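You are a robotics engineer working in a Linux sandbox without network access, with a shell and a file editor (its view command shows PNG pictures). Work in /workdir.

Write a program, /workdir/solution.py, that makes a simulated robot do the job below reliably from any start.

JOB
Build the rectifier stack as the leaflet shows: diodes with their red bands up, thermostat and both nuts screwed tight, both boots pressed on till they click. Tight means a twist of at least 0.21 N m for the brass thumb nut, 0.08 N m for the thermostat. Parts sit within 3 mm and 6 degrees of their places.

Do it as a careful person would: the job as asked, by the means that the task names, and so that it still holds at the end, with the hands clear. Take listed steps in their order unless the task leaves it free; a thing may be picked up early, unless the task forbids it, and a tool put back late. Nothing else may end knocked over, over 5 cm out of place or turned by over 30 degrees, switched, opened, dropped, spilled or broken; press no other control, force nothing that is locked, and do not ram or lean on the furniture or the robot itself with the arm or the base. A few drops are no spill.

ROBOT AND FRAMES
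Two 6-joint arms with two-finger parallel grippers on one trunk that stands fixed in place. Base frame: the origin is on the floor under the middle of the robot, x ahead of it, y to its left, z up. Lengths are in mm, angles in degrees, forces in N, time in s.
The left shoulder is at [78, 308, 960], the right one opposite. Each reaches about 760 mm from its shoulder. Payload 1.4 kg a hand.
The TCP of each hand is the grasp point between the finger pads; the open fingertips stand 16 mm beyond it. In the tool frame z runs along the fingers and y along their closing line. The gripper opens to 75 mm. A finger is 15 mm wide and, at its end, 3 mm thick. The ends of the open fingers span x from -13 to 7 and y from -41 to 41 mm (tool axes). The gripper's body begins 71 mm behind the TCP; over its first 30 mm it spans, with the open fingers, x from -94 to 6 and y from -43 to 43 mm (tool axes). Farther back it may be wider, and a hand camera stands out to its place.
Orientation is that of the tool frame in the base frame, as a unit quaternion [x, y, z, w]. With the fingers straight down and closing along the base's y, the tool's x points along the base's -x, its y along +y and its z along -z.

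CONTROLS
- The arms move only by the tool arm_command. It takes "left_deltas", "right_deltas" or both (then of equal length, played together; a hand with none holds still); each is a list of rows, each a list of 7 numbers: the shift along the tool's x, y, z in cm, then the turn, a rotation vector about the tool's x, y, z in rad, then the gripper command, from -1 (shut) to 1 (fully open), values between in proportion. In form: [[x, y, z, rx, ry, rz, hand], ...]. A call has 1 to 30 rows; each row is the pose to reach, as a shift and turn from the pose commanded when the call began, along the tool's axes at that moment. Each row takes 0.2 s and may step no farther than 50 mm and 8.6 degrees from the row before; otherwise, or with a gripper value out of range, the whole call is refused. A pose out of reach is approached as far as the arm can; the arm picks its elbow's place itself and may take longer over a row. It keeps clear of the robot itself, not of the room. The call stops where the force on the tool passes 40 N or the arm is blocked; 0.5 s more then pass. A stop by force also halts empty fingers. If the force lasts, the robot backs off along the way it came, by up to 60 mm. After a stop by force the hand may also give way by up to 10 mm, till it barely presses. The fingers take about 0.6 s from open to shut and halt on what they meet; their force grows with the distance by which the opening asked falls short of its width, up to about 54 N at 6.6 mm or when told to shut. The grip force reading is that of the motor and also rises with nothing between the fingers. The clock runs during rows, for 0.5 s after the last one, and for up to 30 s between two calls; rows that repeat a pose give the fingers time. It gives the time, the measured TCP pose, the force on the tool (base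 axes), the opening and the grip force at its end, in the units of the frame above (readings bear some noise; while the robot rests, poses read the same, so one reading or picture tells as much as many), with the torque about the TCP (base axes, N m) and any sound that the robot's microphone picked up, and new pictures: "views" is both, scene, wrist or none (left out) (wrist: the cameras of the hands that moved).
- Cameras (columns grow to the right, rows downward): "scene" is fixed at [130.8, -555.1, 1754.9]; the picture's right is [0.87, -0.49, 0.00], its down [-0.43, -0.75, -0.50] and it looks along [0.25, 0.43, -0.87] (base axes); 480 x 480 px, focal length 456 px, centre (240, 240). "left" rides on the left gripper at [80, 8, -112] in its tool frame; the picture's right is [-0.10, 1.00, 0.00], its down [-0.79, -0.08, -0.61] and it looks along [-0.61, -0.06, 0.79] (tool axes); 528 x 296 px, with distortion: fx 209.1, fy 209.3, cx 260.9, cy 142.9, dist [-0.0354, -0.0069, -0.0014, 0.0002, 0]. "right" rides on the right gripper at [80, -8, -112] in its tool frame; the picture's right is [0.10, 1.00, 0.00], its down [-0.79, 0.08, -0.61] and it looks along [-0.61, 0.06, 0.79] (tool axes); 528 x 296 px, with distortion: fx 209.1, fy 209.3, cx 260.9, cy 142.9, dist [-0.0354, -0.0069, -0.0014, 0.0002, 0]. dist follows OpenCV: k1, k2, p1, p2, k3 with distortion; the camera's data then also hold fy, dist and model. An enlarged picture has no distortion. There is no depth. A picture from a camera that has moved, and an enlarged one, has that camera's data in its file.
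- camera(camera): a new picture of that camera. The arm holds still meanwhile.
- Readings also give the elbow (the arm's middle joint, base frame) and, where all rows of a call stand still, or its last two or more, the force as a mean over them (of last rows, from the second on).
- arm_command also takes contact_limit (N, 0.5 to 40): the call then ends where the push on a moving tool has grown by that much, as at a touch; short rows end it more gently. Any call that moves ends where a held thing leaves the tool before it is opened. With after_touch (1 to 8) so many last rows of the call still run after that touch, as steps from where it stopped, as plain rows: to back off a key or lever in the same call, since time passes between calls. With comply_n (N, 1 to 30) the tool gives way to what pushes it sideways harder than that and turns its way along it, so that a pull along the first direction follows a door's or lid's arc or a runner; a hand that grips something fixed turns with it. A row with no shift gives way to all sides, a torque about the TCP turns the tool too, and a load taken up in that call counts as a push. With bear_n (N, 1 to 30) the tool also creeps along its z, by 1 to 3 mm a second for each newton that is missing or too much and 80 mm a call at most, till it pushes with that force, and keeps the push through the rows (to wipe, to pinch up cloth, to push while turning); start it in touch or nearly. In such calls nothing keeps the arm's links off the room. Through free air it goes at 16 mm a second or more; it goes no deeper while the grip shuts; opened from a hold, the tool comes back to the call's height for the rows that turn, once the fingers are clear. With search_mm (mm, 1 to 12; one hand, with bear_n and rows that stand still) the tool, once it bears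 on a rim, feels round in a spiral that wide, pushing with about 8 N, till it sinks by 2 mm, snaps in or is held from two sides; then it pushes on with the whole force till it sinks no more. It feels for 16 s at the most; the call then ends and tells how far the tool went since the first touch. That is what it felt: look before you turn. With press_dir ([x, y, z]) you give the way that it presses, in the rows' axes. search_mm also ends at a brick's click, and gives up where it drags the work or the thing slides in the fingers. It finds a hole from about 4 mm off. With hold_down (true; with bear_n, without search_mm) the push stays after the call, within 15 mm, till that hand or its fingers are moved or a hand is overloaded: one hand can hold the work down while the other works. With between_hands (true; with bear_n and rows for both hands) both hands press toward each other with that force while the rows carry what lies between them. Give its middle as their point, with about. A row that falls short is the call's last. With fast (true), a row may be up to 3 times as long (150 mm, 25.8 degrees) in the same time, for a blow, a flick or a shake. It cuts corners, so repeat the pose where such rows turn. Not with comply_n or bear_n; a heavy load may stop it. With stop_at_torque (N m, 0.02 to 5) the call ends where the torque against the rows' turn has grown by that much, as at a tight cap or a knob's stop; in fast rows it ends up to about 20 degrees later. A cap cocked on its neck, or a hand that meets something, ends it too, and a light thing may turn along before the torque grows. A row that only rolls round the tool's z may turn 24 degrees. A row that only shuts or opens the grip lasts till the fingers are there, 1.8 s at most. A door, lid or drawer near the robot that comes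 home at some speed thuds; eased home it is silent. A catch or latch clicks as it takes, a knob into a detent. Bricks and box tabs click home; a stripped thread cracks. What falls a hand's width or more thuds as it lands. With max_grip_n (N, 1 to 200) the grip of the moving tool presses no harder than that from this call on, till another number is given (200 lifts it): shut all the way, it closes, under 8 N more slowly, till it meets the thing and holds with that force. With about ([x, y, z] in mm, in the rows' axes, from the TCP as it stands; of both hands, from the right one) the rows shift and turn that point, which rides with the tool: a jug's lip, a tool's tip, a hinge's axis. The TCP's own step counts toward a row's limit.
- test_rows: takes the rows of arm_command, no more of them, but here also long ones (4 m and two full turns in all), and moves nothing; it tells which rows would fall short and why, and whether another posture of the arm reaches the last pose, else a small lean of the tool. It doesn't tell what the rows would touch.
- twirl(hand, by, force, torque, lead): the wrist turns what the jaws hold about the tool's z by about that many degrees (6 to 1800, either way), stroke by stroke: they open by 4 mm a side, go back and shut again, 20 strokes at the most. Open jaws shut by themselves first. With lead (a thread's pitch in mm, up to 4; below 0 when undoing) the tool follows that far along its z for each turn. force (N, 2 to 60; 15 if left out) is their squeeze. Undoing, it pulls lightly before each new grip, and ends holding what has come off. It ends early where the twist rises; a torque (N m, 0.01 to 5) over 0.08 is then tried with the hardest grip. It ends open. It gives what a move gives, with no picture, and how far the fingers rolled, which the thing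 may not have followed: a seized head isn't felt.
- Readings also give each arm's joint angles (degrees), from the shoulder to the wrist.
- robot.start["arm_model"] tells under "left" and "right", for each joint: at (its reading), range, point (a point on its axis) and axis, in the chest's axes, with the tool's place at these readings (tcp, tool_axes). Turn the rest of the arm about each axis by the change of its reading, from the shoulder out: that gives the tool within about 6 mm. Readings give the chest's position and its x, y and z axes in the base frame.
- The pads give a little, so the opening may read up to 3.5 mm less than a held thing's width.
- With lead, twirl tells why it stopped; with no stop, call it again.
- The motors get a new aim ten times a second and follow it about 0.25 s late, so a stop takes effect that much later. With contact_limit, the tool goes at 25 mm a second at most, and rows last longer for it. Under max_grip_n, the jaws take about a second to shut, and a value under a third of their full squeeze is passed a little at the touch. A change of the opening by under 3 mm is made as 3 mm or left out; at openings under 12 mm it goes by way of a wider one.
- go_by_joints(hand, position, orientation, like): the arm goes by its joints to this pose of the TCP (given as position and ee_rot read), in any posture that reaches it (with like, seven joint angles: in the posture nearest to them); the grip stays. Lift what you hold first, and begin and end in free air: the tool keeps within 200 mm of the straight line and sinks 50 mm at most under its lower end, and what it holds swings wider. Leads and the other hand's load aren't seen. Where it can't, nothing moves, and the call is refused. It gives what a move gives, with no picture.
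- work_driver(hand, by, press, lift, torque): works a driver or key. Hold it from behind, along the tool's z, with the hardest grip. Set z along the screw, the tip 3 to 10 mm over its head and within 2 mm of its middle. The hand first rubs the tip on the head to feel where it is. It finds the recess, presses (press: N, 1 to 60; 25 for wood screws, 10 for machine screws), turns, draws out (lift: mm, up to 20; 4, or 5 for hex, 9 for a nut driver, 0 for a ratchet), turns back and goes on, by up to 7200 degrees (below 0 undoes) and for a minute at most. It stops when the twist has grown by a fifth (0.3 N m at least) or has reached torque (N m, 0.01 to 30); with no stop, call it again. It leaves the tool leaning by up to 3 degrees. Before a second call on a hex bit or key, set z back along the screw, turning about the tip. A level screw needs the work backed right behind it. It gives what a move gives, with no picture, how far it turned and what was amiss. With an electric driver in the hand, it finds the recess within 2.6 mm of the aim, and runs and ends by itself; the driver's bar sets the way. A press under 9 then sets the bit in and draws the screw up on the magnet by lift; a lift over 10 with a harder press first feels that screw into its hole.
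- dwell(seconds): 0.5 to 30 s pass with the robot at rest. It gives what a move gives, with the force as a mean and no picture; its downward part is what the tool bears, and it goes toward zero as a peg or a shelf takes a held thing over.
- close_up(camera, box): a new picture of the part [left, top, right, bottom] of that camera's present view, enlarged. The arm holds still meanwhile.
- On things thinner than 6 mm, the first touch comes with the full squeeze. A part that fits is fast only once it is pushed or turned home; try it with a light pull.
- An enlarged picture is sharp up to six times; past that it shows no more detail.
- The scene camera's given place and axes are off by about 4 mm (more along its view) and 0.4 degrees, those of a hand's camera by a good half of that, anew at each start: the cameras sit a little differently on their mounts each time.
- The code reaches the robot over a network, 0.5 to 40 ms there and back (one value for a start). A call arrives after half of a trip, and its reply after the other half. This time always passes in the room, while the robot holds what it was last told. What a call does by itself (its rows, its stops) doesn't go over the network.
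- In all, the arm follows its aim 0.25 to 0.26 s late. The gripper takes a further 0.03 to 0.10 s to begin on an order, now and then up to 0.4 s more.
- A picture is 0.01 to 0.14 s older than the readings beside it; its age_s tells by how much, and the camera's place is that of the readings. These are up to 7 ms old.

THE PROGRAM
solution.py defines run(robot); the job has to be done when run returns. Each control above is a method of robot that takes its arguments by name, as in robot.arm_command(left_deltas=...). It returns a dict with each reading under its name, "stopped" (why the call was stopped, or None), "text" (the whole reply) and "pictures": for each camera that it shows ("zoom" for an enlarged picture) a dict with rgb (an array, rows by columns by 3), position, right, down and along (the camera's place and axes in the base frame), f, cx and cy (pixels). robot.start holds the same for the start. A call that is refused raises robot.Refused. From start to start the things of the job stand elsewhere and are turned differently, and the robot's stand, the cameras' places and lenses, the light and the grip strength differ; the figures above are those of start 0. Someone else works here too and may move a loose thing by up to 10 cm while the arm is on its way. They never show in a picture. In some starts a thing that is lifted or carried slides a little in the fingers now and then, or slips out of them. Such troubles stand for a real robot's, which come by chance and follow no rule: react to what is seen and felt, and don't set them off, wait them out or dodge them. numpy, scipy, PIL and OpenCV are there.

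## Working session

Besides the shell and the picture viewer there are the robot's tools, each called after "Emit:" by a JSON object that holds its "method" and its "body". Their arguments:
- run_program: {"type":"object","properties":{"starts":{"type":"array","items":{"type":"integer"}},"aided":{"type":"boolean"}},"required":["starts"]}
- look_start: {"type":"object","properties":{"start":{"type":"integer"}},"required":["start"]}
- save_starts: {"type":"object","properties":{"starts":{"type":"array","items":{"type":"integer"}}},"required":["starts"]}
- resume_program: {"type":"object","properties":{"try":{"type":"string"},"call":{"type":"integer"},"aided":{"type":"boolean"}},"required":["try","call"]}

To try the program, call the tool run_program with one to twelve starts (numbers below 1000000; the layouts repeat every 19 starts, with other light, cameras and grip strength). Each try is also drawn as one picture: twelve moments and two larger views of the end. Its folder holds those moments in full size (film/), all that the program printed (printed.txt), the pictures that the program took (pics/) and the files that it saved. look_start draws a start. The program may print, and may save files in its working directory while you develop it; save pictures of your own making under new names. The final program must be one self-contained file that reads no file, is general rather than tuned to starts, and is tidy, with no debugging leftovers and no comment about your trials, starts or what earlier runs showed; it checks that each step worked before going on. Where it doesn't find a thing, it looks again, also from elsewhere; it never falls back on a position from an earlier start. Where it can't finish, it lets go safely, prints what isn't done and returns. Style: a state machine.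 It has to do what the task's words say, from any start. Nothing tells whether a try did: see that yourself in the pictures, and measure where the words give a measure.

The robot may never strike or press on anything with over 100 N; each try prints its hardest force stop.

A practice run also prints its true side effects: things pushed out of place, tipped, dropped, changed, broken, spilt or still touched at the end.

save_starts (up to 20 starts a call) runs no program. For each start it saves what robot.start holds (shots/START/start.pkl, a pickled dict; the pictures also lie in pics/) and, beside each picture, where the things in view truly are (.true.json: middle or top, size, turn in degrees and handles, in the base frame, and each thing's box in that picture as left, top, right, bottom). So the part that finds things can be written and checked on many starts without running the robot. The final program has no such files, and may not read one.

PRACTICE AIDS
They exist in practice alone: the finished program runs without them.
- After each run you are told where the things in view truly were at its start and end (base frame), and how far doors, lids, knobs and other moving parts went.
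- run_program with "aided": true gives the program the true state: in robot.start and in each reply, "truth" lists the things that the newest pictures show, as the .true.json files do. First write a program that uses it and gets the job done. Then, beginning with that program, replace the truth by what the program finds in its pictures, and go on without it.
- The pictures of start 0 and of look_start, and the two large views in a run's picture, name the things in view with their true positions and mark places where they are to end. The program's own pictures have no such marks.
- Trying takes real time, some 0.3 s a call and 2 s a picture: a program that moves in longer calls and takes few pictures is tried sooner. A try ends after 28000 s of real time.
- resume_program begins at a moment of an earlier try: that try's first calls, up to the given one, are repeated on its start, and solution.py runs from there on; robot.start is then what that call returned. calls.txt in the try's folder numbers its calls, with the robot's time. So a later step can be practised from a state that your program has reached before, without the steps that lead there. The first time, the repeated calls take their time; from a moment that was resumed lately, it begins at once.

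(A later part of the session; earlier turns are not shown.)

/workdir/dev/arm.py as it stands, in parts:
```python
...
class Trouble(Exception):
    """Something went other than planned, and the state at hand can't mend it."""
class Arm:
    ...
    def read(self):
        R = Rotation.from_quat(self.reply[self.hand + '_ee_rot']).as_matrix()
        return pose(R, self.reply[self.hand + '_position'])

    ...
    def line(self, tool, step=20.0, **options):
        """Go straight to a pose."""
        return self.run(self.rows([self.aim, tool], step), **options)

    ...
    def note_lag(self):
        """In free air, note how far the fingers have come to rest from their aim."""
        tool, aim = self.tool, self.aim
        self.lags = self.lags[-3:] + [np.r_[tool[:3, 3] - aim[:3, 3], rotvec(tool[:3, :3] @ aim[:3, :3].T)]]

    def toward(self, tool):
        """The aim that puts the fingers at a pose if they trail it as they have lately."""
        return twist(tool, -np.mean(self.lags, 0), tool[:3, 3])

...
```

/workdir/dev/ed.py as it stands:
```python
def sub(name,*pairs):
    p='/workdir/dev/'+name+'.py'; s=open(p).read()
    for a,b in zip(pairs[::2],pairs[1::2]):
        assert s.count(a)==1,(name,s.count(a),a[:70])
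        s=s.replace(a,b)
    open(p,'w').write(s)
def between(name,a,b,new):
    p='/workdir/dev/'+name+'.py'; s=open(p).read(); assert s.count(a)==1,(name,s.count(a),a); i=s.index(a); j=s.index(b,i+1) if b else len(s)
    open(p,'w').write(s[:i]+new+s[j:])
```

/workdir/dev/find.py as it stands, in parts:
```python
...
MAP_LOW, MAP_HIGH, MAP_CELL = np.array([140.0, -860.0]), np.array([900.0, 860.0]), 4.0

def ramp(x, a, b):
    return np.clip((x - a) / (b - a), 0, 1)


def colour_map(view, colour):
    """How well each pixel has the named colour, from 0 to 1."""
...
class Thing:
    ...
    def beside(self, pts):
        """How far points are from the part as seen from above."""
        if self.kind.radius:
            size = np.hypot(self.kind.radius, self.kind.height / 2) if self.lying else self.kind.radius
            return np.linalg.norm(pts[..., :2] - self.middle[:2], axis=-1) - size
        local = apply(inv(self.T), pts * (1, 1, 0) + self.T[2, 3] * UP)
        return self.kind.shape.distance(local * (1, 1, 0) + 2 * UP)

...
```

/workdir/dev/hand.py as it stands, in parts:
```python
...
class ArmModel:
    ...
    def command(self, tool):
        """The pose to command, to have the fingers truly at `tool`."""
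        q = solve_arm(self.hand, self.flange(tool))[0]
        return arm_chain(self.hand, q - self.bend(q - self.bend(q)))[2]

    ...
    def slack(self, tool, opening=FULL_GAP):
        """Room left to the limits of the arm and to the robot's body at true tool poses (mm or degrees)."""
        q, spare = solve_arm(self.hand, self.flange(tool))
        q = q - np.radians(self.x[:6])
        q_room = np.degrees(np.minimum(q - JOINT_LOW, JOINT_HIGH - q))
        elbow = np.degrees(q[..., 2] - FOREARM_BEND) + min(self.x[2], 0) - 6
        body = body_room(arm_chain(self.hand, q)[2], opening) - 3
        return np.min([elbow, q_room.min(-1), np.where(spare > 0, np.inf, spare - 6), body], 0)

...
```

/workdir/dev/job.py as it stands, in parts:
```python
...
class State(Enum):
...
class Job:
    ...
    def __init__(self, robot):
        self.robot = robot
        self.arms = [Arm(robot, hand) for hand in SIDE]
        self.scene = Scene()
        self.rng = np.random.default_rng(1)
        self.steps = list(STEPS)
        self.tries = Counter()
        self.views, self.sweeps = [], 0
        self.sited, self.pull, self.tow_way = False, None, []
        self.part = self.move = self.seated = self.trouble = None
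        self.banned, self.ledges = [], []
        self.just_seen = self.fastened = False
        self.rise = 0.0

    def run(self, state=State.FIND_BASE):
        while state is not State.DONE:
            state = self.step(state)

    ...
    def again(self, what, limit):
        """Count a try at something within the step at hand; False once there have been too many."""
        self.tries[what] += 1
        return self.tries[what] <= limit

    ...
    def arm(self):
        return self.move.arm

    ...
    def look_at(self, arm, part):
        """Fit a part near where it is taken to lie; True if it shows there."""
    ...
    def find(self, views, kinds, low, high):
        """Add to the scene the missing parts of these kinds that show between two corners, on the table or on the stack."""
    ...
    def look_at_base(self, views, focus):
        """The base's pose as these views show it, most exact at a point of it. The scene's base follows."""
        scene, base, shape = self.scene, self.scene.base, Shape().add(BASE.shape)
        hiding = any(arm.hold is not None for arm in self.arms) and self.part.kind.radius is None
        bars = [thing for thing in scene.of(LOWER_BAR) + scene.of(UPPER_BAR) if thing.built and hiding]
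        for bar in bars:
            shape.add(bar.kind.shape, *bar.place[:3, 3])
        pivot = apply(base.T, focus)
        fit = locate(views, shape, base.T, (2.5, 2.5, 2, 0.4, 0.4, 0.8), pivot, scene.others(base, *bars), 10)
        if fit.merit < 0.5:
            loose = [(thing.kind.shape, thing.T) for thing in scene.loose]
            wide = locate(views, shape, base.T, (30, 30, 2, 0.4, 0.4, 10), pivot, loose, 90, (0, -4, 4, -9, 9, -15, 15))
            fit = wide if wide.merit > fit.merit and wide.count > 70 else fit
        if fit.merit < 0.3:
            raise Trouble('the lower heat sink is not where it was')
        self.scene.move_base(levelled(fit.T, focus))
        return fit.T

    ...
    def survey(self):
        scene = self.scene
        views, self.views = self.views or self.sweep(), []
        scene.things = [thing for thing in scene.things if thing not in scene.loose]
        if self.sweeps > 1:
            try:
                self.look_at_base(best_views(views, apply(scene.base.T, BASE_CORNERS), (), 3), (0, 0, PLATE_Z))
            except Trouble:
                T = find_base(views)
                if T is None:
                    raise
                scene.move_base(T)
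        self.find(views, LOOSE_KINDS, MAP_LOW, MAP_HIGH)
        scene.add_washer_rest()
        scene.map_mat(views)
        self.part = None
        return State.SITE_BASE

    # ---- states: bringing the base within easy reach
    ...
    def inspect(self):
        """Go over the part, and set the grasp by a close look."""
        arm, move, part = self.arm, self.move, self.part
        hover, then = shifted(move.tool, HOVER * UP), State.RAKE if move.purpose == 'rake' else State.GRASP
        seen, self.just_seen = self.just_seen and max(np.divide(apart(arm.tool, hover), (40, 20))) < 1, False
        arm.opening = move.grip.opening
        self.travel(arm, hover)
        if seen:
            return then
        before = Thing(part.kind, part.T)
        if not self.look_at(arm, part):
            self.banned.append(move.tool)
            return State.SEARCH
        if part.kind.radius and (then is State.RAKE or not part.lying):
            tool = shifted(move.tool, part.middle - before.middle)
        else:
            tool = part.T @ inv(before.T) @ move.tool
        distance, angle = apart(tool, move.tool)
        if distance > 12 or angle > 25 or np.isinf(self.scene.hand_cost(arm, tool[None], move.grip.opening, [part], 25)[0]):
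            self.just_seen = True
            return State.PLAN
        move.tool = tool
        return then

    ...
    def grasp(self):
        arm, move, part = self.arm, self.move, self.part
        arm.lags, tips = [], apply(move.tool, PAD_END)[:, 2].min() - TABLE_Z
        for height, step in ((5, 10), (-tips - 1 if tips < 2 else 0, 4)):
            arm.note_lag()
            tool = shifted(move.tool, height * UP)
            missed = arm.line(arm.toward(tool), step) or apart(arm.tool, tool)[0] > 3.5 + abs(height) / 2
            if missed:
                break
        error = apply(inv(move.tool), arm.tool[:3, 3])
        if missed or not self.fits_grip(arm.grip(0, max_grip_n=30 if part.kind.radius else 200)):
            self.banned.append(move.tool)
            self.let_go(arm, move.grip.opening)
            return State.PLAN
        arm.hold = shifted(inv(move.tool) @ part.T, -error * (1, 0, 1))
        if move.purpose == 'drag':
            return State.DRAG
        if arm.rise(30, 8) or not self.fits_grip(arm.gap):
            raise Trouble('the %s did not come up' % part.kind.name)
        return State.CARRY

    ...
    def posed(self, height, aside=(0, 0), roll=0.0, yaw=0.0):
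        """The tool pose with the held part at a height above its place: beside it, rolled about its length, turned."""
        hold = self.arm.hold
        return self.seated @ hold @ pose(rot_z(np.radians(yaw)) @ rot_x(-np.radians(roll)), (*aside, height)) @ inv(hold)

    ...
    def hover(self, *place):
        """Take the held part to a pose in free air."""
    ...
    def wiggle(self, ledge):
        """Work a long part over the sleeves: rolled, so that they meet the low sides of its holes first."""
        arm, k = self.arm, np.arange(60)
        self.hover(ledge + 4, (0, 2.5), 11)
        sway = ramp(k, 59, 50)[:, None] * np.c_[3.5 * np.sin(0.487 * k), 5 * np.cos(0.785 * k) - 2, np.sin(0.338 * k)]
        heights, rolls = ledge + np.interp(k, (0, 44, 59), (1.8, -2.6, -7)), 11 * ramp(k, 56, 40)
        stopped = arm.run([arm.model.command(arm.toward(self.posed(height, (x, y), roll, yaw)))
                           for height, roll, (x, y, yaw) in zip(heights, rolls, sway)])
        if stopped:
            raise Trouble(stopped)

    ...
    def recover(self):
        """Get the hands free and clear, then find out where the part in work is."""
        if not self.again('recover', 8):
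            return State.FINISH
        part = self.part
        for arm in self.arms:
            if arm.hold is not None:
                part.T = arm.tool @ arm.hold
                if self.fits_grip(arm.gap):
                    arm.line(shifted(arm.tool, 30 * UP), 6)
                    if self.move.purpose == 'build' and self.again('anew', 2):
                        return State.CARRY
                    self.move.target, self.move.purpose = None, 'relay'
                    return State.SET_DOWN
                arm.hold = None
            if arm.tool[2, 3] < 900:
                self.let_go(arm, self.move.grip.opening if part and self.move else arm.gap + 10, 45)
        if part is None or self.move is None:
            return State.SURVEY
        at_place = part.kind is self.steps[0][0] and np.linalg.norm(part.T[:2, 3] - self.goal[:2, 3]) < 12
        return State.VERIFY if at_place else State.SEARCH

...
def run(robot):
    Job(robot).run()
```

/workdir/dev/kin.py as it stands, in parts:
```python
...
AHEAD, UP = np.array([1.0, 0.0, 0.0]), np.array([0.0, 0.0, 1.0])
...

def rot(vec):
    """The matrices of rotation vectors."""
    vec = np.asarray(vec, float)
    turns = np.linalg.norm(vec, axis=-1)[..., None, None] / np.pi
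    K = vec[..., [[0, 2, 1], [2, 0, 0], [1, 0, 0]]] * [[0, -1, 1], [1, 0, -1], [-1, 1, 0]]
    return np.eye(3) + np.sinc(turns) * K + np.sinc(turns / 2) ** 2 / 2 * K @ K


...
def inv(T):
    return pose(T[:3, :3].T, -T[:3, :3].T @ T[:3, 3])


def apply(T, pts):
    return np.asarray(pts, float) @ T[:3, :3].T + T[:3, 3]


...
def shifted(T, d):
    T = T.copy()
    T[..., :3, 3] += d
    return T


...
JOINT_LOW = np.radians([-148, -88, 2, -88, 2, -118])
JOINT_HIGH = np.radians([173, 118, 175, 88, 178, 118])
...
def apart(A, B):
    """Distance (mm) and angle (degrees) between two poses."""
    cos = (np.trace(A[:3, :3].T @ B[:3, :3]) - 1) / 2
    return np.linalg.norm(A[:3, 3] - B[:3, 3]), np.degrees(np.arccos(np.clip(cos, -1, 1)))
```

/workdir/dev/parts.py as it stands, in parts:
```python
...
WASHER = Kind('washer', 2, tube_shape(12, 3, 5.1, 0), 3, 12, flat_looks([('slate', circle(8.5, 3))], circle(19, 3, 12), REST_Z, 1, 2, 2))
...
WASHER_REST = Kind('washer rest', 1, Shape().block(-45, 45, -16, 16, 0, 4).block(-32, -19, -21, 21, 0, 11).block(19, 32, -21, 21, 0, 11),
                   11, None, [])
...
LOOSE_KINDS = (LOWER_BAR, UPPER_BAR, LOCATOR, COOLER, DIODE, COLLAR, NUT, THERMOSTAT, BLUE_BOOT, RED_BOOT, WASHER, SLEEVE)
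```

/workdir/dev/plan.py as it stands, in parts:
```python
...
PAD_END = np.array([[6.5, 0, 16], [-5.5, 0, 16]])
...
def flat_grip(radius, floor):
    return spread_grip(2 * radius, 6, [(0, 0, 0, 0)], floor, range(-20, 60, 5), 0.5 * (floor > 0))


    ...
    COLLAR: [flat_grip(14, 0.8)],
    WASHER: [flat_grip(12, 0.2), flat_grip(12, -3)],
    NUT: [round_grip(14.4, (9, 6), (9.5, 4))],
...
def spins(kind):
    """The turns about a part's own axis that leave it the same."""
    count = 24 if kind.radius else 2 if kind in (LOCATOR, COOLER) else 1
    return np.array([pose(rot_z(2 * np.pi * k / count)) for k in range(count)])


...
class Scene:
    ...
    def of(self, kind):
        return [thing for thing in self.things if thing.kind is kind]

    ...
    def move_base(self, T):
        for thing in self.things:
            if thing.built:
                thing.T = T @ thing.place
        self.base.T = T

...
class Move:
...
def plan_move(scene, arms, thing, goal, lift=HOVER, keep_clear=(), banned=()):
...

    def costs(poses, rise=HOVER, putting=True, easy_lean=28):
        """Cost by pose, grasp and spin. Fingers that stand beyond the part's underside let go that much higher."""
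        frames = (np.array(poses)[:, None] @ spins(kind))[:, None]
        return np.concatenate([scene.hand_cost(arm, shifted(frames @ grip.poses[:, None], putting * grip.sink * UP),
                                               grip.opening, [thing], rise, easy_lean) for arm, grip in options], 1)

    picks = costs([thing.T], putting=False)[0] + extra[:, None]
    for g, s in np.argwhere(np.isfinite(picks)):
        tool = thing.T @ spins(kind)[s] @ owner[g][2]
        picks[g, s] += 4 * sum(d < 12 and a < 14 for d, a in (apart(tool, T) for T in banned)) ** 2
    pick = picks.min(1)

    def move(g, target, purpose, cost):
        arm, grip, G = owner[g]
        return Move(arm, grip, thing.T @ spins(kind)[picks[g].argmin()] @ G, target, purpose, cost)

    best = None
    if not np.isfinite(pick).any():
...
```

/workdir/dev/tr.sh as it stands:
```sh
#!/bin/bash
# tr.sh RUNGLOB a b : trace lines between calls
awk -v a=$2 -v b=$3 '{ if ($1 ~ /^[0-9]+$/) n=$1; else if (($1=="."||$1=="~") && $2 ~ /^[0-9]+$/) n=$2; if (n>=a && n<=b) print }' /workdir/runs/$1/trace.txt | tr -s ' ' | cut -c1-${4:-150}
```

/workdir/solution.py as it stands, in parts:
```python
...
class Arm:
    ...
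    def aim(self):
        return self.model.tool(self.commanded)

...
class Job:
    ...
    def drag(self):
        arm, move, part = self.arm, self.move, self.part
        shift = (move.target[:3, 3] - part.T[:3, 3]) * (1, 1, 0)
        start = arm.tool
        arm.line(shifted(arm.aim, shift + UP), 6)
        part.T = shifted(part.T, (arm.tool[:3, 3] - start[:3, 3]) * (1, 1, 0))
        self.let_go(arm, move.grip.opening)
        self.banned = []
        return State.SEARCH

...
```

```bash
cd /workdir/dev; cat ed.py; cat t_plan.py; cat > /tmp/e.py <<'E'
exec(open('/workdir/dev/ed.py').read())
sub('hand',"""        q_room = np.degrees(np.minimum(q - JOINT_LOW, JOINT_HIGH - q))
""","""        q_room = np.degrees(np.minimum(q - JOINT_LOW, JOINT_HIGH - q))
        q_room[..., 3] -= 8 * ramp(np.abs(q[..., 5]), 0.35, 1.05) * (q[..., 3] > 0)
""")
sub('find',"""def ramp(x, a, b):
    return np.clip((x - a) / (b - a), 0, 1)


""","")
sub('kin',"""def rot(vec):""","""def ramp(x, a, b):
    return np.clip((x - a) / (b - a), 0, 1)


def rot(vec):""")
sub('plan',"    WASHER: [flat_grip(12, 0.2), flat_grip(12, -3)],","    WASHER: [flat_grip(12, 0.2)],",
"range(-20, 60, 5), 0.5 * (floor > 0))","range(-20, 60, 5), 0)",
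"""    for g, s in np.argwhere(np.isfinite(picks)):
        tool = thing.T @ spins(kind)[s] @ owner[g][2]
""","""    ribs = [rest.T[:3, 1] for rest in scene.of(WASHER_REST) if kind is WASHER and rest.beside(thing.middle) < 0]
    for g, s in np.argwhere(np.isfinite(picks)):
        tool = thing.T @ spins(kind)[s] @ owner[g][2]
        picks[g, s] += 20 * any(0.45 < abs(tool[:3, 1] @ rib) < 0.87 for rib in ribs)
""")
between('job',"        arm.lags, tips = [], apply(move.tool, PAD_END)","        error = apply(inv(move.tool)","""        tips = apply(inv(part.T) @ move.tool, PAD_END)[:, 2].min()
        arm.lags, feel = [], abs(tips) < 1 and not part.lying
        for height, step in ((5, 10),) + (((-1.5, 4), (-4, 2.5)) if feel else ((0, 4),)):
            if height > -2:
                arm.note_lag()
            missed = arm.line(arm.toward(shifted(move.tool, height * UP)), step)
            over = arm.tool[2, 3] - move.tool[2, 3]
            missed = missed or apart(arm.tool, shifted(move.tool, np.clip(over, min(height, 0), max(height, 0)) * UP))[0] > 4 + max(height, 0) / 2
            if missed or height < 0 and over > height + 1.5:
                break
""")
between('job',"        arm, k = self.arm, np.arange(60)","        stopped = arm.run([arm.model.command(arm.toward(self.posed(height, (x, y), roll, yaw)))","""        arm, k = self.arm, np.arange(60)
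        way = max((1, -1), key=lambda way: min(arm.model.slack(self.posed(ledge + 4, roll=11 * way), arm.gap), 15))
        self.hover(ledge + 4, (0, 2.5 * way), 11 * way)
        sway = ramp(k, 59, 50)[:, None] * np.c_[3.5 * np.sin(0.487 * k), way * (5 * np.cos(0.785 * k) - 2), np.sin(0.338 * k)]
        heights, rolls = ledge + np.interp(k, (0, 44, 59), (1.8, -2.6, -7)), 11 * way * ramp(k, 56, 40)
""")
sub('job',"        self.just_seen = self.fastened = False","        self.just_seen = self.fastened = self.base_lost = False",
"""        if fit.merit < 0.3:
            raise Trouble('the lower heat sink is not where it was')""","""        self.base_lost = fit.merit < 0.3
        if self.base_lost:
            raise Trouble('the lower heat sink is not where it was')""",
"""                scene.move_base(T)
        self.find(views, LOOSE_KINDS, MAP_LOW, MAP_HIGH)
""","""                scene.move_base(T)
        self.base_lost = False
        self.find(views, LOOSE_KINDS, MAP_LOW, MAP_HIGH)
        for thing in earlier:
            if len(scene.of(thing.kind)) < thing.kind.count and all(apart(thing.T, other.T)[0] > 20 for other in scene.of(thing.kind)):
                scene.things.append(thing)
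""",
"""        scene.things = [thing for thing in scene.things if thing not in scene.loose]
""","""        earlier = scene.loose
        scene.things = [thing for thing in scene.things if thing not in earlier]
""",
"""        if not self.look_at(arm, part):
            return State.SEARCH
        return State.PLAN if self.sited else State.SITE_BASE
""","""        if self.base_lost:
            return State.SURVEY
        if not self.look_at(arm, part):
            return State.SEARCH
        return State.PLAN if self.sited else State.SITE_BASE
""",
"if self.move.purpose == 'build' and self.again('anew', 2):","if self.move.purpose == 'build' and not self.base_lost and self.again('anew', 2):",
"        if part is None or self.move is None:","        if part is None or self.move is None or self.base_lost:")
E
python3 /tmp/e.py; sed -n '/def grasp/,/def fits_grip/p' job.py; ./mk.sh; cat mk.sh
```

```text
def sub(name,*pairs):
    p='/workdir/dev/'+name+'.py'; s=open(p).read()
    for a,b in zip(pairs[::2],pairs[1::2]):
        assert s.count(a)==1,(name,s.count(a),a[:70])
        s=s.replace(a,b)
    open(p,'w').write(s)
def between(name,a,b,new):
    p='/workdir/dev/'+name+'.py'; s=open(p).read(); assert s.count(a)==1,(name,s.count(a),a); i=s.index(a); j=s.index(b,i+1) if b else len(s)
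    open(p,'w').write(s[:i]+new+s[j:])
from data import *
import time
load('kin','fit','parts','hand','arm','find','plan')
S=pickle.load(open('states.pkl','rb')); K={k.name:k for k in LOOSE_KINDS+(BASE,)}
def world(s):
    sc=Scene(); sc.things=[Thing(K[n],T) for n,T in S[s]['things']]; sc.open_mat=S[s]['mat']; sc.add_washer_rest(); arms=[]
    for h in SIDE:
        a=Dummy(); a.hand=h; a.side=SIDE[h]; a.model=ArmModel(h); a.model.x=S[s]['x'][h]; a.model.fingers=S[s]['fingers'][h]@pose(None,(-.9,0,2.3)); arms.append(a)
    return sc,arms
def lean(T): return np.degrees(np.arccos(-np.clip(T[2,2],-1,1)))*np.sign(-T[2,0])
def dry(sc,arms):
    out=[]
    for k in range(10):
        pull,way,block=plan_tow(sc,arms)
        if pull is None: break
        for t in block:
            m=plan_move(sc,arms,t,None,keep_clear=[Thing(BASE,T) for T in way])
            out.append('clear '+t.kind.name[:4]+('' if m else 'FAIL'))
            if m: t.T=settled(t.kind,m.target)
        sc.base.T=towed(sc.base.T,*pull)[-1]; out.append('tow%+d%s'%(pull[0],pull[1][:2].astype(int).tolist()))
    out.append('at %s %d c%.0f'%(sc.base.T[:2,3].astype(int).tolist(),np.degrees(np.arctan2(*sc.base.T[1::-1,0])),site_cost(sc.base.T,far_approaches(sc,arms))))
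    for kind,place in STEPS:
        c=[t for t in sc.of(kind) if not t.built]
        if not c: out.append(kind.name+':missing'); continue
        goal=sc.base.T@place; t=min(c,key=lambda t:np.linalg.norm(t.T[:2,3]-goal[:2,3])); o=''
        for k in range(6):
            m=plan_move(sc,arms,t,goal,entry_rise(kind,place)+14)
            if m is None: o+='FAIL(r%d)'%min(np.linalg.norm(t.middle[:2]-arm_base(h)[:2]) for h in SIDE); break
            o+='%s%s%d%s '%(m.purpose[0],m.arm.hand[0].upper(),lean(m.tool),'' if m.grip.width in(54,50,2*kind.shape.drums[0][2] if kind.radius else 0) else 'w%d'%m.grip.width); t.T=settled(kind,m.target)
            if m.purpose=='build': break
        if o.count(' ')>1 or 'FAIL' in o or m.cost>6: out.append('%s:%s'%(''.join(w[:3] for w in kind.name.split()),o.strip()))
        t.T=goal; t.built=True
    return out
if __name__=='__main__':
  for s in map(int,sys.argv[1:]):
    sc,arms=world(s); t0=time.process_time(); print(s,' | '.join(dry(sc,arms)),'%.0fs'%(time.process_time()-t0),flush=True)
    def grasp(self):
        arm, move, part = self.arm, self.move, self.part
        tips = apply(inv(part.T) @ move.tool, PAD_END)[:, 2].min()
        arm.lags, feel = [], abs(tips) < 1 and not part.lying
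        for height, step in ((5, 10),) + (((-1.5, 4), (-4, 2.5)) if feel else ((0, 4),)):
            if height > -2:
                arm.note_lag()
            missed = arm.line(arm.toward(shifted(move.tool, height * UP)), step)
            over = arm.tool[2, 3] - move.tool[2, 3]
            missed = missed or apart(arm.tool, shifted(move.tool, np.clip(over, min(height, 0), max(height, 0)) * UP))[0] > 4 + max(height, 0) / 2
            if missed or height < 0 and over > height + 1.5:
                break
        error = apply(inv(move.tool), arm.tool[:3, 3])
        if missed or not self.fits_grip(arm.grip(0, max_grip_n=30 if part.kind.radius else 200)):
            self.banned.append(move.tool)
            self.let_go(arm, move.grip.opening)
            return State.PLAN
        arm.hold = shifted(inv(move.tool) @ part.T, -error * (1, 0, 1))
        if move.purpose == 'drag':
            return State.DRAG
        if arm.rise(30, 8) or not self.fits_grip(arm.gap):
            raise Trouble('the %s did not come up' % part.kind.name)
        return State.CARRY

    def fits_grip(self, gap):
#!/bin/bash
# mk.sh            -> traced solution;  mk.sh RUN CALL STATE -> traced, resuming;  mk.sh final -> plain
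cd /workdir/dev; F="kin.py fit.py parts.py hand.py arm.py calviews.py find.py plan.py job.py"
if [ "$1" = final ]; then cat $F > ../solution.py; exit; fi
cat $F trace.py > ../solution.py
if [ -n "$1" ]; then echo "RESUME=('$(basename /workdir/runs/$1*)',$2,'$3')" >> ../solution.py; else echo "RESUME=None" >> ../solution.py; fi
```

```bash
cd /workdir/dev; cat > /tmp/e.py <<'E'
exec(open('/workdir/dev/ed.py').read())
sub('job',"        arm.line(shifted(arm.aim, shift + UP), 6)","        arm.line(shifted(arm.aim, shift + (start[2, 3] - arm.aim[2, 3] + 0.5) * UP), 6)")
E
python3 /tmp/e.py; ./mk.sh; python3 -c "import ast;ast.parse(open('/workdir/solution.py').read())"; (nice -n 19 python3 t_plan.py $(seq 0 18) > /tmp/dry.txt 2>&1 &)
```

```text
(no output)
```

Emit:
{"method": "run_program", "body": {"starts": [105,110,111,113]}}

```text
start 105: the program ran to its end; ended at 849 s after 499 calls; force stops 0; side effects: none; picture: runs/037_start105/film.png
truly, at the start (base frame, mm): lower heat sink middle [465.0, 217.0, 785.0], turned -90.0 degrees; lower bus bar middle [483.0, 541.0, 752.0], turned -89.0 degrees; upper bus bar middle [424.0, -172.0, 750.0], turned -167.0 degrees; diode locator middle [596.0, 225.0, 745.0], turned -85.0 degrees; disc diode middle [268.0, 361.0, 740.0], turned -32.0 degrees; disc diode middle [231.0, 281.0, 740.0], turned 48.0 degrees; disc diode middle [346.0, 275.0, 740.0], turned -155.0 degrees; upper heat sink middle [610.0, 632.0, 748.0], turned 97.0 degrees; stud sleeve middle [498.0, 12.0, 748.0], turned -40.0 degrees; insulating collar middle [453.0, 7.0, 734.0], turned 175.0 degrees; thrust washer middle [365.0, -287.0, 743.0], turned -96.0 degrees; stud sleeve middle [563.0, 75.0, 748.0], turned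 82.0 degrees; insulating collar middle [480.0, -357.0, 734.0], turned 22.0 degrees; thrust washer middle [417.0, -293.0, 743.0], turned -96.0 degrees; blue terminal boot middle [365.0, 704.0, 739.0], turned 146.0 degrees; red terminal boot middle [416.0, 366.0, 739.0], turned -25.0 degrees
truly, at the end (base frame, mm): lower heat sink middle [392.0, 156.0, 785.0], turned -55.0 degrees; lower bus bar middle [483.0, 541.0, 752.0], turned -89.0 degrees; upper bus bar middle [424.0, -172.0, 750.0], turned -167.0 degrees; diode locator middle [596.0, 225.0, 745.0], turned -85.0 degrees; disc diode middle [268.0, 361.0, 740.0], turned -32.0 degrees; disc diode middle [231.0, 281.0, 740.0], turned 48.0 degrees; disc diode middle [299.0, 528.0, 740.0], turned -155.0 degrees; upper heat sink middle [610.0, 632.0, 748.0], turned 97.0 degrees; stud sleeve middle [498.0, 12.0, 748.0], turned -40.0 degrees; insulating collar middle [453.0, 7.0, 734.0], turned 175.0 degrees; thrust washer middle [365.0, -287.0, 743.0], turned -96.0 degrees; stud sleeve middle [563.0, 75.0, 748.0], turned 82.0 degrees; insulating collar middle [480.0, -357.0, 734.0], turned 22.0 degrees; thrust washer middle [417.0, -293.0, 743.0], turned -96.0 degrees; blue terminal boot middle [365.0, 704.0, 739.0], turned 146.0 degrees; red terminal boot middle [416.0, 366.0, 739.0], turned -25.0 degrees
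Stopped: no thermostat was found.
Not done: thermostat, sleeve, sleeve, lower bar, locator, diode, diode, diode, upper bar, upper heat sink, collar, collar, washer, washer, nut, nut, nut, blue boot, red boot

start 110: the program ran to its end; ended at 1410 s after 681 calls; force stops 16, the hardest at 40 N; side effects: none; picture: runs/037_start110/film.png
truly, at the start (base frame, mm): lower heat sink middle [361.0, -146.0, 785.0], turned -20.0 degrees; lower bus bar middle [543.0, 129.0, 752.0], turned -97.0 degrees; upper bus bar middle [520.0, -421.0, 759.0], turned 2.0 degrees; diode locator middle [635.0, -181.0, 745.0], turned -80.0 degrees; disc diode middle [404.0, 350.0, 740.0], turned -76.0 degrees; disc diode middle [322.0, 5.0, 740.0], turned -70.0 degrees; disc diode middle [292.0, 208.0, 740.0], turned -178.0 degrees; upper heat sink middle [789.0, 199.0, 748.0], turned 124.0 degrees; stud sleeve middle [288.0, -563.0, 748.0], turned -50.0 degrees; insulating collar middle [494.0, -661.0, 734.0], turned -79.0 degrees; thrust washer middle [554.0, -645.0, 743.0], turned -82.0 degrees; stud sleeve middle [382.0, -605.0, 748.0], turned 59.0 degrees; insulating collar middle [697.0, -333.0, 734.0], turned 48.0 degrees; thrust washer middle [605.0, -638.0, 743.0], turned -82.0 degrees; blue terminal boot middle [482.0, 302.0, 739.0], turned 49.0 degrees; red terminal boot middle [666.0, 194.0, 739.0], turned 150.0 degrees
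truly, at the end (base frame, mm): lower heat sink middle [354.0, -72.0, 785.0], turned 7.0 degrees; lower bus bar middle [357.0, -106.0, 785.0], turned 7.0 degrees; upper bus bar middle [358.0, -107.0, 809.0], turned 7.0 degrees; diode locator middle [353.0, -73.0, 782.0], turned 7.0 degrees; disc diode middle [406.0, -66.0, 789.0], turned -98.0 degrees; disc diode middle [352.0, -73.0, 789.0], turned -62.0 degrees; disc diode middle [300.0, -80.0, 789.0], turned 146.0 degrees; upper heat sink middle [800.0, 197.0, 748.0], turned 120.0 degrees; stud sleeve middle [258.0, -85.0, 793.0], turned 18.0 degrees; insulating collar middle [494.0, -661.0, 734.0], turned -79.0 degrees; thrust washer middle [554.0, -645.0, 743.0], turned -82.0 degrees; stud sleeve middle [450.0, -61.0, 793.0], turned 153.0 degrees; insulating collar middle [697.0, -333.0, 734.0], turned 48.0 degrees; thrust washer middle [605.0, -638.0, 743.0], turned -82.0 degrees; blue terminal boot middle [482.0, 302.0, 739.0], turned 49.0 degrees; red terminal boot middle [662.0, 188.0, 740.0], turned 54.0 degrees
Stopped: the upper heat sink could not be made out.
Not done: upper heat sink, collar, collar, washer, washer, nut, nut, nut, blue boot, red boot

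start 111: the program ran to its end; ended at 1409 s after 799 calls; force stops 0; side effects: none; picture: runs/037_start111/film.png
truly, at the start (base frame, mm): lower heat sink middle [404.0, -81.0, 785.0], turned 18.0 degrees; lower bus bar middle [524.0, 357.0, 751.0], turned -89.0 degrees; upper bus bar middle [580.0, -293.0, 752.0], turned -161.0 degrees; diode locator middle [644.0, -59.0, 745.0], turned -92.0 degrees; disc diode middle [565.0, 103.0, 740.0], turned -64.0 degrees; disc diode middle [406.0, 168.0, 740.0], turned 46.0 degrees; disc diode middle [401.0, 396.0, 740.0], turned 68.0 degrees; upper heat sink middle [752.0, 356.0, 748.0], turned -69.0 degrees; stud sleeve middle [366.0, -222.0, 748.0], turned 171.0 degrees; insulating collar middle [477.0, -275.0, 734.0], turned -85.0 degrees; thrust washer middle [629.0, -528.0, 743.0], turned -95.0 degrees; stud sleeve middle [284.0, -270.0, 748.0], turned -23.0 degrees; insulating collar middle [586.0, -209.0, 734.0], turned -14.0 degrees; thrust washer middle [681.0, -533.0, 743.0], turned -95.0 degrees; blue terminal boot middle [423.0, 101.0, 739.0], turned 178.0 degrees; red terminal boot middle [279.0, 292.0, 739.0], turned -98.0 degrees
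truly, at the end (base frame, mm): lower heat sink middle [343.0, -38.0, 785.0], turned 44.0 degrees; lower bus bar middle [366.0, -61.0, 785.0], turned 44.0 degrees; upper bus bar middle [366.0, -62.0, 809.0], turned 44.0 degrees; diode locator middle [343.0, -37.0, 782.0], turned 44.0 degrees; disc diode middle [343.0, -37.0, 789.0], turned -20.0 degrees; disc diode middle [381.0, 0.0, 789.0], turned -98.0 degrees; upper heat sink middle [344.0, -38.0, 821.0], turned -137.0 degrees; stud sleeve middle [273.0, -105.0, 793.0], turned -147.0 degrees; insulating collar middle [274.0, -105.0, 817.0], turned -26.0 degrees; thrust washer middle [273.0, -104.0, 822.0], turned 50.0 degrees; stud sleeve middle [413.0, 30.0, 793.0], turned -58.0 degrees; insulating collar middle [413.0, 30.0, 817.0], turned 16.0 degrees; thrust washer middle [413.0, 30.0, 822.0], turned 3.0 degrees; blue terminal boot middle [423.0, 101.0, 739.0], turned 178.0 degrees; red terminal boot middle [279.0, 292.0, 739.0], turned -98.0 degrees; brass thumb nut middle [655.0, -233.0, 737.0], turned -118.0 degrees
Stopped: no washer was found.
Not done: washer, nut, nut, nut, blue boot, red boot

start 113: the program ran to its end; ended at 1801 s after 923 calls; force stops 0; side effects: none; picture: runs/037_start113/film.png
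truly, at the start (base frame, mm): lower heat sink middle [511.0, 97.0, 785.0], turned -85.0 degrees; lower bus bar middle [370.0, 486.0, 740.0], turned -19.0 degrees; upper bus bar middle [658.0, -244.0, 751.0], turned -134.0 degrees; diode locator middle [655.0, 100.0, 745.0], turned -96.0 degrees; disc diode middle [564.0, 546.0, 740.0], turned -28.0 degrees; disc diode middle [377.0, 171.0, 740.0], turned 83.0 degrees; disc diode middle [354.0, 267.0, 740.0], turned -109.0 degrees; upper heat sink middle [722.0, 470.0, 748.0], turned 74.0 degrees; stud sleeve middle [371.0, -11.0, 748.0], turned -170.0 degrees; insulating collar middle [320.0, 46.0, 734.0], turned 121.0 degrees; thrust washer middle [418.0, -298.0, 743.0], turned -126.0 degrees; stud sleeve middle [298.0, -368.0, 748.0], turned -85.0 degrees; insulating collar middle [474.0, -93.0, 734.0], turned -10.0 degrees; thrust washer middle [460.0, -329.0, 743.0], turned -126.0 degrees; blue terminal boot middle [267.0, 616.0, 739.0], turned -72.0 degrees; red terminal boot middle [281.0, 310.0, 739.0], turned 64.0 degrees
truly, at the end (base frame, mm): lower heat sink middle [443.0, 3.0, 785.0], turned -100.0 degrees; lower bus bar middle [411.0, 8.0, 785.0], turned -100.0 degrees; upper bus bar middle [411.0, 9.0, 809.0], turned -100.0 degrees; diode locator middle [444.0, 3.0, 782.0], turned -100.0 degrees; disc diode middle [435.0, -50.0, 789.0], turned -140.0 degrees; disc diode middle [443.0, 2.0, 789.0], turned 118.0 degrees; disc diode middle [452.0, 55.0, 789.0], turned -88.0 degrees; upper heat sink middle [443.0, 2.0, 821.0], turned -100.0 degrees; stud sleeve middle [460.0, 99.0, 793.0], turned -156.0 degrees; insulating collar middle [459.0, 99.0, 817.0], turned -76.0 degrees; thrust washer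 middle [460.0, 98.0, 822.0], turned -1.0 degrees; insulating collar middle [427.0, -93.0, 816.0], turned -112.0 degrees; thrust washer middle [427.0, -93.0, 822.0], turned -88.0 degrees; blue terminal boot middle [376.0, 71.0, 791.0], turned 106.0 degrees; red terminal boot middle [357.0, -38.0, 814.0], turned 144.0 degrees; brass thumb nut middle [459.0, 99.0, 831.0], turned 145.0 degrees
The rectifier stack is built.
```

```bash
cd /workdir/dev; ./sum.sh '037*' | cut -c1-420; cat /tmp/dry.txt | cut -c1-330
```

```text
== 037_start105
   thermostat: 95rel 110TOW 120rel !the thermostat does not go on 219RECOV CHECK0.65 0.58 [-3.8 -0.24 0.89] -2.1 0.46 !the fingers missed the thermostat 311RECOV CHECK0.03 0.02 [-0.04 -0.04 0.46] -0.43 0.14 315SEARC 320SURVE MISSING [thermostat] 363SURVE MISSING [thermostat] 407SURVE MISSING [thermostat] 451SURVE MISSING [thermostat] !no thermostat was found taps43
  END 499 cpu 165.0
== 037_start110
  168 thermostat: 95rel 110TOW
  248 lower bar: 225rise:the force on the tool !the lower bar did not come up 225RECOV
  293 locator: 248rel
  355 diode: taps4
  398 upper bar: 359INSPx 359dra
   upper heat sink: 398dra 406GRASx 406dra 408SEARC 413SURVE 456dra 459SEARC 464dra 466SEARC 471dra 473SEARC 478dra 480INSPx 480dra 481follo:the force on the tool !stopped in row 1 (left hand): the force on the tool passed its limit a 481RECOV 483rise:the force on the tool 484SEARC 486follo:the force on the tool !stopped in row 5 (left hand): the force on the tool passed its limit a 486RECOV 487grip:the force on the 
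  END 681 cpu 350.4
== 037_start111
  152 thermostat: 95TOW
  273 locator: 228rel
  299 diode: 277SEARC
  336 diode: taps2
  412 upper bar: 336rel !a part slipped out of the fingers 363RECOV 366SEARC !a part slipped out of the fingers 378RECOV 381SEARC
  466 upper heat sink: 412dra 427rel
  490 collar: taps2
  510 collar: taps2
  538 washer: 518GRASx taps2
   washer: 540SEARC 545SURVE CHECK0.46 0.02 [-1.4 4.4 17.1] 17.1 17.5 610VERIx 615SEARC 620SURVE MISSING [washer] 663SURVE MISSING [washer] 707SURVE MISSING [washer] 751SURVE MISSING [washer] !no washer was found taps2
  END 799 cpu 215.5
== 037_start113
  359 thermostat: 98SURVE 98rel 113rel 127TOW !the pose is out of reach 136RECOV 136SURVE !the thermostat does not go on 267RECOV taps42
  483 locator: 438rel
  577 upper bar: !the upper bar is caught 548RECOV !the upper bar is caught 554RECOV
  622 upper heat sink: 577rel
  643 collar: taps2
  665 collar: taps2
  687 washer: taps3
  715 washer: 695GRASx taps2
  920 red boot: CHECK0.84 0.83 [-0.36 0.11 0.37] -3.6 0.28
   red boot: !the upper bar is caught
  END 923 cpu 224.9
0 clear diod | clear coll | tow-1[-200, -25] | at [378, 49] -57 c0 | the:rR42 bR-30 | lowbar:rL30 bL10 | loc:rL45w11 bL10 | uppheasin:dL34 bL49 | nut:missing | bluboo:bL-29 | redboo:bL-29 69s
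1 tow-1[-20, -125] | at [331, 114] 148 c2 | the:rL12 bL50 | sle:bR55 | loc:bL-14 | uppheasin:rL31w57 bL10 | nut:missing | bluboo:bL-29 | redboo:bL-30 48s
2 tow-1[-40, 125] | at [341, 4] -21 c0 | the:bR49 | loc:rR40w11 bR10 | uppheasin:dL52w8 rL18w57 bL10 | nut:missing | bluboo:rL50 bL10 | redboo:rL25 bR50 73s
3 clear coll | clear nut | tow+1[-200, -75] | at [395, -1] -124 c1 | the:bR-24 | loc:rL50w11 bL10 | uppheasin:dL42w8 dL36w8 rL24w57 bL10 | nut:missing | bluboo:bL-29 | redboo:bL-19 72s
4 tow+1[-120, -125] | at [331, 131] 150 c2 | the:rL-21 bL-30 | uppbar:rR23 bL10 | uppheasin:FAIL(r738) | nut:missing | bluboo:rL5 bL-30 | redboo:rL20 bL-30 95s
5 at [342, -158] -171 c3 | the:rR31w27 bL-30 | lowbar:bL29 | uppheasin:rL36w57 bR10 | nut:missing | bluboo:rR-14w23 bR50 | redboo:rL-10 bL-30 81s
6 clear coll | clear slee | clear ther | clear diod | tow+1[-180, 0] | tow-1[-200, -100] | at [330, 89] 80 c1 | the:rR10 bR-30 | sle:FAIL(r720) | lowbar:dL25w30 dL20w30 dL20w30 dL15w30 bL5 | loc:rL45w11 bL10 | uppheasin:dL49w8 dL43w8 dL40w8 dL40w8 dL34w8 rL23w57 | nut:bR44w28 | nut:missing | bluboo:rL49 bL10 | redboo:bL45 111s
7 clear diod | clear ther | tow-1[-140, -100] | at [415, -6] -55 c2 | the:bL-30 | lowbar:rL34 bR10 | loc:rL46w11 bR10 | uppheasin:dL49w8 rL36w57 bL10 | nut:missing | bluboo:rL30 bR-30 | redboo:rL-4 bL-30 123s
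8 clear coll | clear ther | tow-1[-200, -25] | at [372, 98] -49 c1 | the:bL-30 | loc:rL39w11 bL10 | uppheasin:rL37w57 bL10 | nut:bR45w28 | nut:missing | bluboo:bL-35 | redboo:bL-29 70s
9 clear diod | tow-1[-140, -75] | tow+1[-80, -25] | at [384, 30] -72 c0 | the:bR-21 | loc:rL38w11 bL10 | uppbar:rR20 bL14 | uppheasin:dL34 bL29 | nut:missing | bluboo:bL49 | redboo:bL49 67s
10 clear nut | clear diod | tow-1[-200, -100] | at [342, 135] -42 c1 | the:rL10 bL50 | lowbar:bL0 | loc:bL40 | uppbar:bR45 | uppheasin:rL40w57 bL10 | nut:missing | bluboo:bL51 | redboo:bL50 57s
11 clear coll | clear slee | tow+1[-200, -50] | tow+1[-40, -25] | at [353, 34] 140 c0 | the:rR32 bR-35 | lowbar:bL30 | loc:rL40w11 bL10 | uppheasin:FAIL(r697) | collar:missing | nut:missing | bluboo:bL-28 | redboo:bL50 80s
12 tow+1[-60, 50] | at [345, -66] 10 c0 | the:bR-31 | uppbar:bR52 | uppheasin:rL20w57 bL14 | collar:missing | nut:missing | bluboo:bL50 | redboo:bR-30 42s
13 clear slee | tow+1[-140, -125] | at [391, 41] -111 c1 | the:rL10 bL-30 | lowbar:dL23w30 rL40 bL4 | loc:bL45 | uppbar:dR44 dR39 FAIL(r694) | uppheasin:dL46w8 rL26w57 bL10 | col:FAIL(r741) | nut:missing | bluboo:bL45 | redboo:bL50 99s
14 clear nut | clear nut | tow+1[-200, -100] | at [358, -11] -121 c0 | the:FAIL(r697) | loc:rL35w11 bL10 | uppheasin:bL49 | nut:missing | bluboo:bL50 | redboo:bL-35 44s
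15 clear diod | tow+1[0, 125] | at [338, -68] 7 c1 | the:bR48 | loc:rR25w11 bR10 | uppheasin:dL45w8 bL44 | nut:missing | bluboo:rL49 bR10 | redboo:bL50 43s
16 tow+1[-100, 75] | at [326, -36] 44 c0 | the:bR50 | loc:rR35w11 bR10 | uppbar:rR14 bR10 | uppheasin:dL42w8 rL29w57 bL10 | col:FAIL(r423) | nut:missing | bluboo:rL9 bR50 | redboo:bL-34 86s
17 tow-1[-180, 25] | tow-1[-80, 25] | at [340, -40] 44 c0 | the:rR46w27 bR-30 | loc:rL35w11 bL10 | uppheasin:dL43w8 rL11w57 bR10 | col:rR45 bL10 | nut:missing | bluboo:rL9 bR50 | redboo:bR49 98s
18 clear coll | clear slee | tow+1[-100, -100] | at [443, -5] -104 c2 | the:bR-25 | lowbar:bL9 | loc:rL35w11 bR14 | uppheasin:dL36w8 rL35w57 bR10 | nut:missing | bluboo:bL-25 | redboo:bR49 70s
```

```bash
cd /workdir/dev; ./tr.sh '037*105' 120 175 170
```

```text
 ~ 120 look_at_base 0.73/0.77 n159 d [2.8 0.67 -0.22] r [0.05 0.15 1.8]
120 SITE_BASE 
 base [394 146 730] -56.4 None
120 CHOOSE_PART 
120 PLAN thermostat
 move relay right lean 11 w 22 cost 12.8 from [397 -48 739] r 428 lying to [310 -350 741]
 cpu 9.2
120 INSPECT thermostat
 . anchor 122 was [-0.19 0.45 0.36] now [0.00 0.30 0.20] 
 ~ 124 look_at 0.57/0.59 n203 d [-0.46 -1.4 -0.27] r [-5.4 2.5 -10.4]
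124 GRASP thermostat
 . 125 r grasp z 754.1 lag [1.1 0.74 0.67] [0.30 0.10 0.40] F [-3 -3 2] tq 0.02 gap 36.6 
 . 126 r grasp z 748.3 lag [0.30 0.20 0.06] [-0.10 0.20 0.30] F [-3 -3 1] tq 0.00 gap 36.6 
 . 127 r grip z 748.5 lag [0.60 -0.10 0.26] [0.00 0.30 -0.10] F [-1 0 -1] tq -0.03 gap 20.8 
 . 128 r rise z 777.5 lag [-0.24 -0.46 -0.77] [0.00 0.30 -0.10] F [1 1 -2] tq -0.04 gap 20.8 
128 CARRY thermostat
 ~ 129 look_in_hand 0.53/0.55 n135 d [-1.5 0.05 2.4] r [-0.00 0.08 -0.14]
 ~ 129 look_in_hand 0.55/0.55 n136 d [-1.7 0.07 2.6] r [-0.01 0.03 -0.09]
 ~ 129 look_in_hand 0.55/0.55 n136 d [-1.7 0.07 2.6] r [-0.01 0.01 -0.08]
129 SET_DOWN thermostat
 ~ 131 look_in_hand 0.54/0.54 n141 d [-0.05 0.06 -0.02] r [0.00 -0.28 0.02]
 ~ 131 look_in_hand 0.54/0.54 n141 d [-0.05 0.07 -0.02] r [0.02 -0.29 0.02]
 . 132 r set_down z 755.8 lag [0.22 -0.19 0.64] [0.20 0.10 0.00] F [0 0 2] tq 0.04 gap 20.8 
 . 133 r set_down z 749.9 lag [0.25 0.53 0.34] [0.10 0.20 0.00] F [-1 0 1] tq 0.04 gap 20.8 
 . 134 r grip z 749.4 lag [0.15 0.63 -0.16] [0.10 0.20 0.00] F [1 0 1] tq -0.04 gap 36.0 
 . 135 r rise z 786.1 lag [0.04 -0.24 -1.5] [0.10 0.20 0.00] F [1 -1 -2] tq 0.02 gap 36.0 
 ~ 136 look_at 0.60/0.60 n205 d [-2.3 0.38 0.07] r [-1.3 -0.00 0.20]
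136 PLAN thermostat
 move build right lean -28 w 22 cost 8.5 from [308 -350 740] r 254 lying to [350 116 775]
 cpu 9.4
136 INSPECT thermostat
 ~ 138 look_at 0.67/0.68 n220 d [-0.96 1.8 1.2] r [1.2 -0.01 -0.43]
138 GRASP thermostat
 . 139 r grasp z 752.5 lag [-0.81 -0.12 -0.13] [-0.30 -0.10 0.00] F [0 1 2] tq -0.03 gap 36.0 
 . 140 r grasp z 748.0 lag [-0.96 0.56 0.59] [-0.30 -0.20 0.20] F [-1 0 1] tq 0.06 gap 36.0 
 . 141 r grip z 747.0 lag [-0.56 0.66 -0.41] [-0.10 0.20 0.10] F [-1 1 0] tq 0.00 gap 20.8 
 . 142 r rise z 776.5 lag [0.52 0.02 -0.93] [-0.20 0.10 0.10] F [1 0 -1] tq -0.01 gap 20.8 
142 CARRY thermostat
 ~ 143 look_in_hand 0.71/0.72 n143 d [1.6 0.11 -0.22] r [0.23 1.1 -0.40]
 ~ 143 look_in_hand 0.72/0.72 n143 d [1.7 -0.33 -0.26] r [-0.09 1.1 0.05]
145 ALIGN thermostat
 ~ 147 look_at_base 0.58/0.60 n429 d [-0.73 -2.3 0.65] r [0.04 0.41 0.34]
 ~ 147 look_in_hand 0.76/0.76 n116 d [-0.23 -0.47 0.35] r [-0.33 0.03 0.45]
 ~ 147 look_in_hand 0.76/0.76 n115 d [-0.27 -0.47 0.41] r [-0.52 0.06 0.36]
147 INSERT thermostat
 . 148 r hover z 806.1 lag [-0.41 -0.65 -0.71] [-0.20 0.40 -0.30] F [1 0 1] tq -0.04 gap 20.8 
 . 149 r insert z 801.6 lag [1.7 1.2 2.8] [0.70 -0.10 -0.10] F [-2 -2 4] tq -0.06 gap 20.8 
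 . 150 r hover z 805.0 lag [-0.36 0.01 -1.8] [-0.20 0.20 -0.20] F [1 0 -1] tq 0.02 gap 20.8 
 . 151 r insert z 801.9 lag [0.82 0.90 2.7] [0.30 -0.30 -0.20] F [1 0 3] tq 0.01 gap 20.8 
 . 152 r hover z 806.7 lag [-0.97 0.22 -0.49] [-0.00 0.10 -0.00] F [2 3 -4] tq 0.02 gap 20.8 
 . 153 r insert z 801.8 lag [0.16 1.0 2.8] [0.30 -0.30 -0.20] F [-1 -2 3] tq -0.04 gap 20.8 
 . 154 r hover z 809.3 lag [-0.04 -0.76 -1.8] [-0.10 0.20 -0.10] F [0 0 -2] tq 0.00 gap 20.8 
154 ALIGN thermostat
 ~ 156 look_at_base 0.58/0.59 n422 d [0.83 -1.3 1.3] r [0.03 0.17 -0.58]
 ~ 156 look_in_hand 0.75/0.75 n125 d [0.14 0.21 -0.22] r [0.01 -0.04 0.04]
 ~ 156 look_in_hand 0.75/0.75 n125 d [0.12 0.25 -0.20] r [0.04 -0.06 -0.00]
156 INSERT thermostat
 . 157 r hover z 807.6 lag [-0.56 -0.66 -0.36] [-0.10 0.30 -0.30] F [-1 -1 1] tq -0.01 gap 20.8 
 . 158 r insert z 801.9 lag [1.0 1.3 2.1] [0.70 -0.20 -0.40] F [-2 -1 3] tq -0.04 gap 20.8 
 . 159 r hover z 806.6 lag [-0.81 -0.20 -1.3] [0.10 0.20 -0.10] F [0 -1 -1] tq 0.03 gap 20.8 
 . 160 r insert z 802.2 lag [0.80 2.2 2.5] [0.50 -0.10 -0.10] F [-1 -2 2] tq -0.01 gap 20.8 
 . 161 r hover z 806.9 lag [-1.1 0.83 -0.82] [-0.10 0.20 -0.10] F [2 2 -3] tq -0.01 gap 20.8 
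 . 162 r insert z 802.0 lag [-0.06 0.55 2.2] [0.10 0.00 -0.20] F [0 0 2] tq 0.00 gap 20.8 
 . 163 r hover z 810.5 lag [-0.94 0.30 -1.3] [-0.20 0.20 -0.20] F [1 0 -3] tq 0.06 gap 20.8 
163 ALIGN thermostat
 ~ 165 look_at_base 0.56/0.57 n425 d [-1.3 0.99 1.6] r [0.03 0.22 0.20]
 ~ 165 look_in_hand 0.76/0.76 n121 d [-0.03 -0.27 0.05] r [-0.09 0.04 0.09]
165 INSERT thermostat
 . 166 r hover z 807.5 lag [-0.15 -0.76 -0.57] [-0.00 0.10 0.00] F [-1 -2 0] tq 0.04 gap 20.8 
 . 167 r insert z 802.1 lag [0.18 0.47 2.0] [0.30 -0.30 0.20] F [0 0 2] tq -0.01 gap 20.8 
 . 168 r hover z 806.3 lag [-0.15 -0.45 -1.8] [-0.20 0.10 0.10] F [2 2 -2] tq 0.00 gap 20.8 
 . 169 r insert z 802.3 lag [0.65 1.4 2.1] [0.20 -0.20 0.30] F [1 0 2] tq 0.00 gap 20.8 
 . 170 r hover z 806.8 lag [-0.97 -0.47 -1.4] [-0.20 0.10 0.20] F [1 0 -3] tq -0.04 gap 20.8 
 . 171 r insert z 801.9 lag [0.48 0.76 1.6] [0.20 -0.40 0.20] F [0 0 3] tq 0.03 gap 20.8 
 . 172 r hover z 812.2 lag [-0.54 -0.01 -0.21] [-0.10 -0.20 0.40] F [2 2 -4] tq 0.00 gap 20.8 
172 ALIGN thermostat
 ~ 174 look_at_base 0.52/0.53 n417 d [-0.31 -0.02 1.4] r [0.22 0.21 0.00]
 ~ 174 look_in_hand 0.77/0.77 n120 d [-0.00 -0.02 0.02] r [-0.05 0.01 0.08]
174 INSERT thermostat
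 . 175 r hover z 807.4 lag [-0.25 -1.0 -0.51] [-0.40 -0.00 0.30] F [-1 -2 1] tq 0.02 gap 20.8 
```

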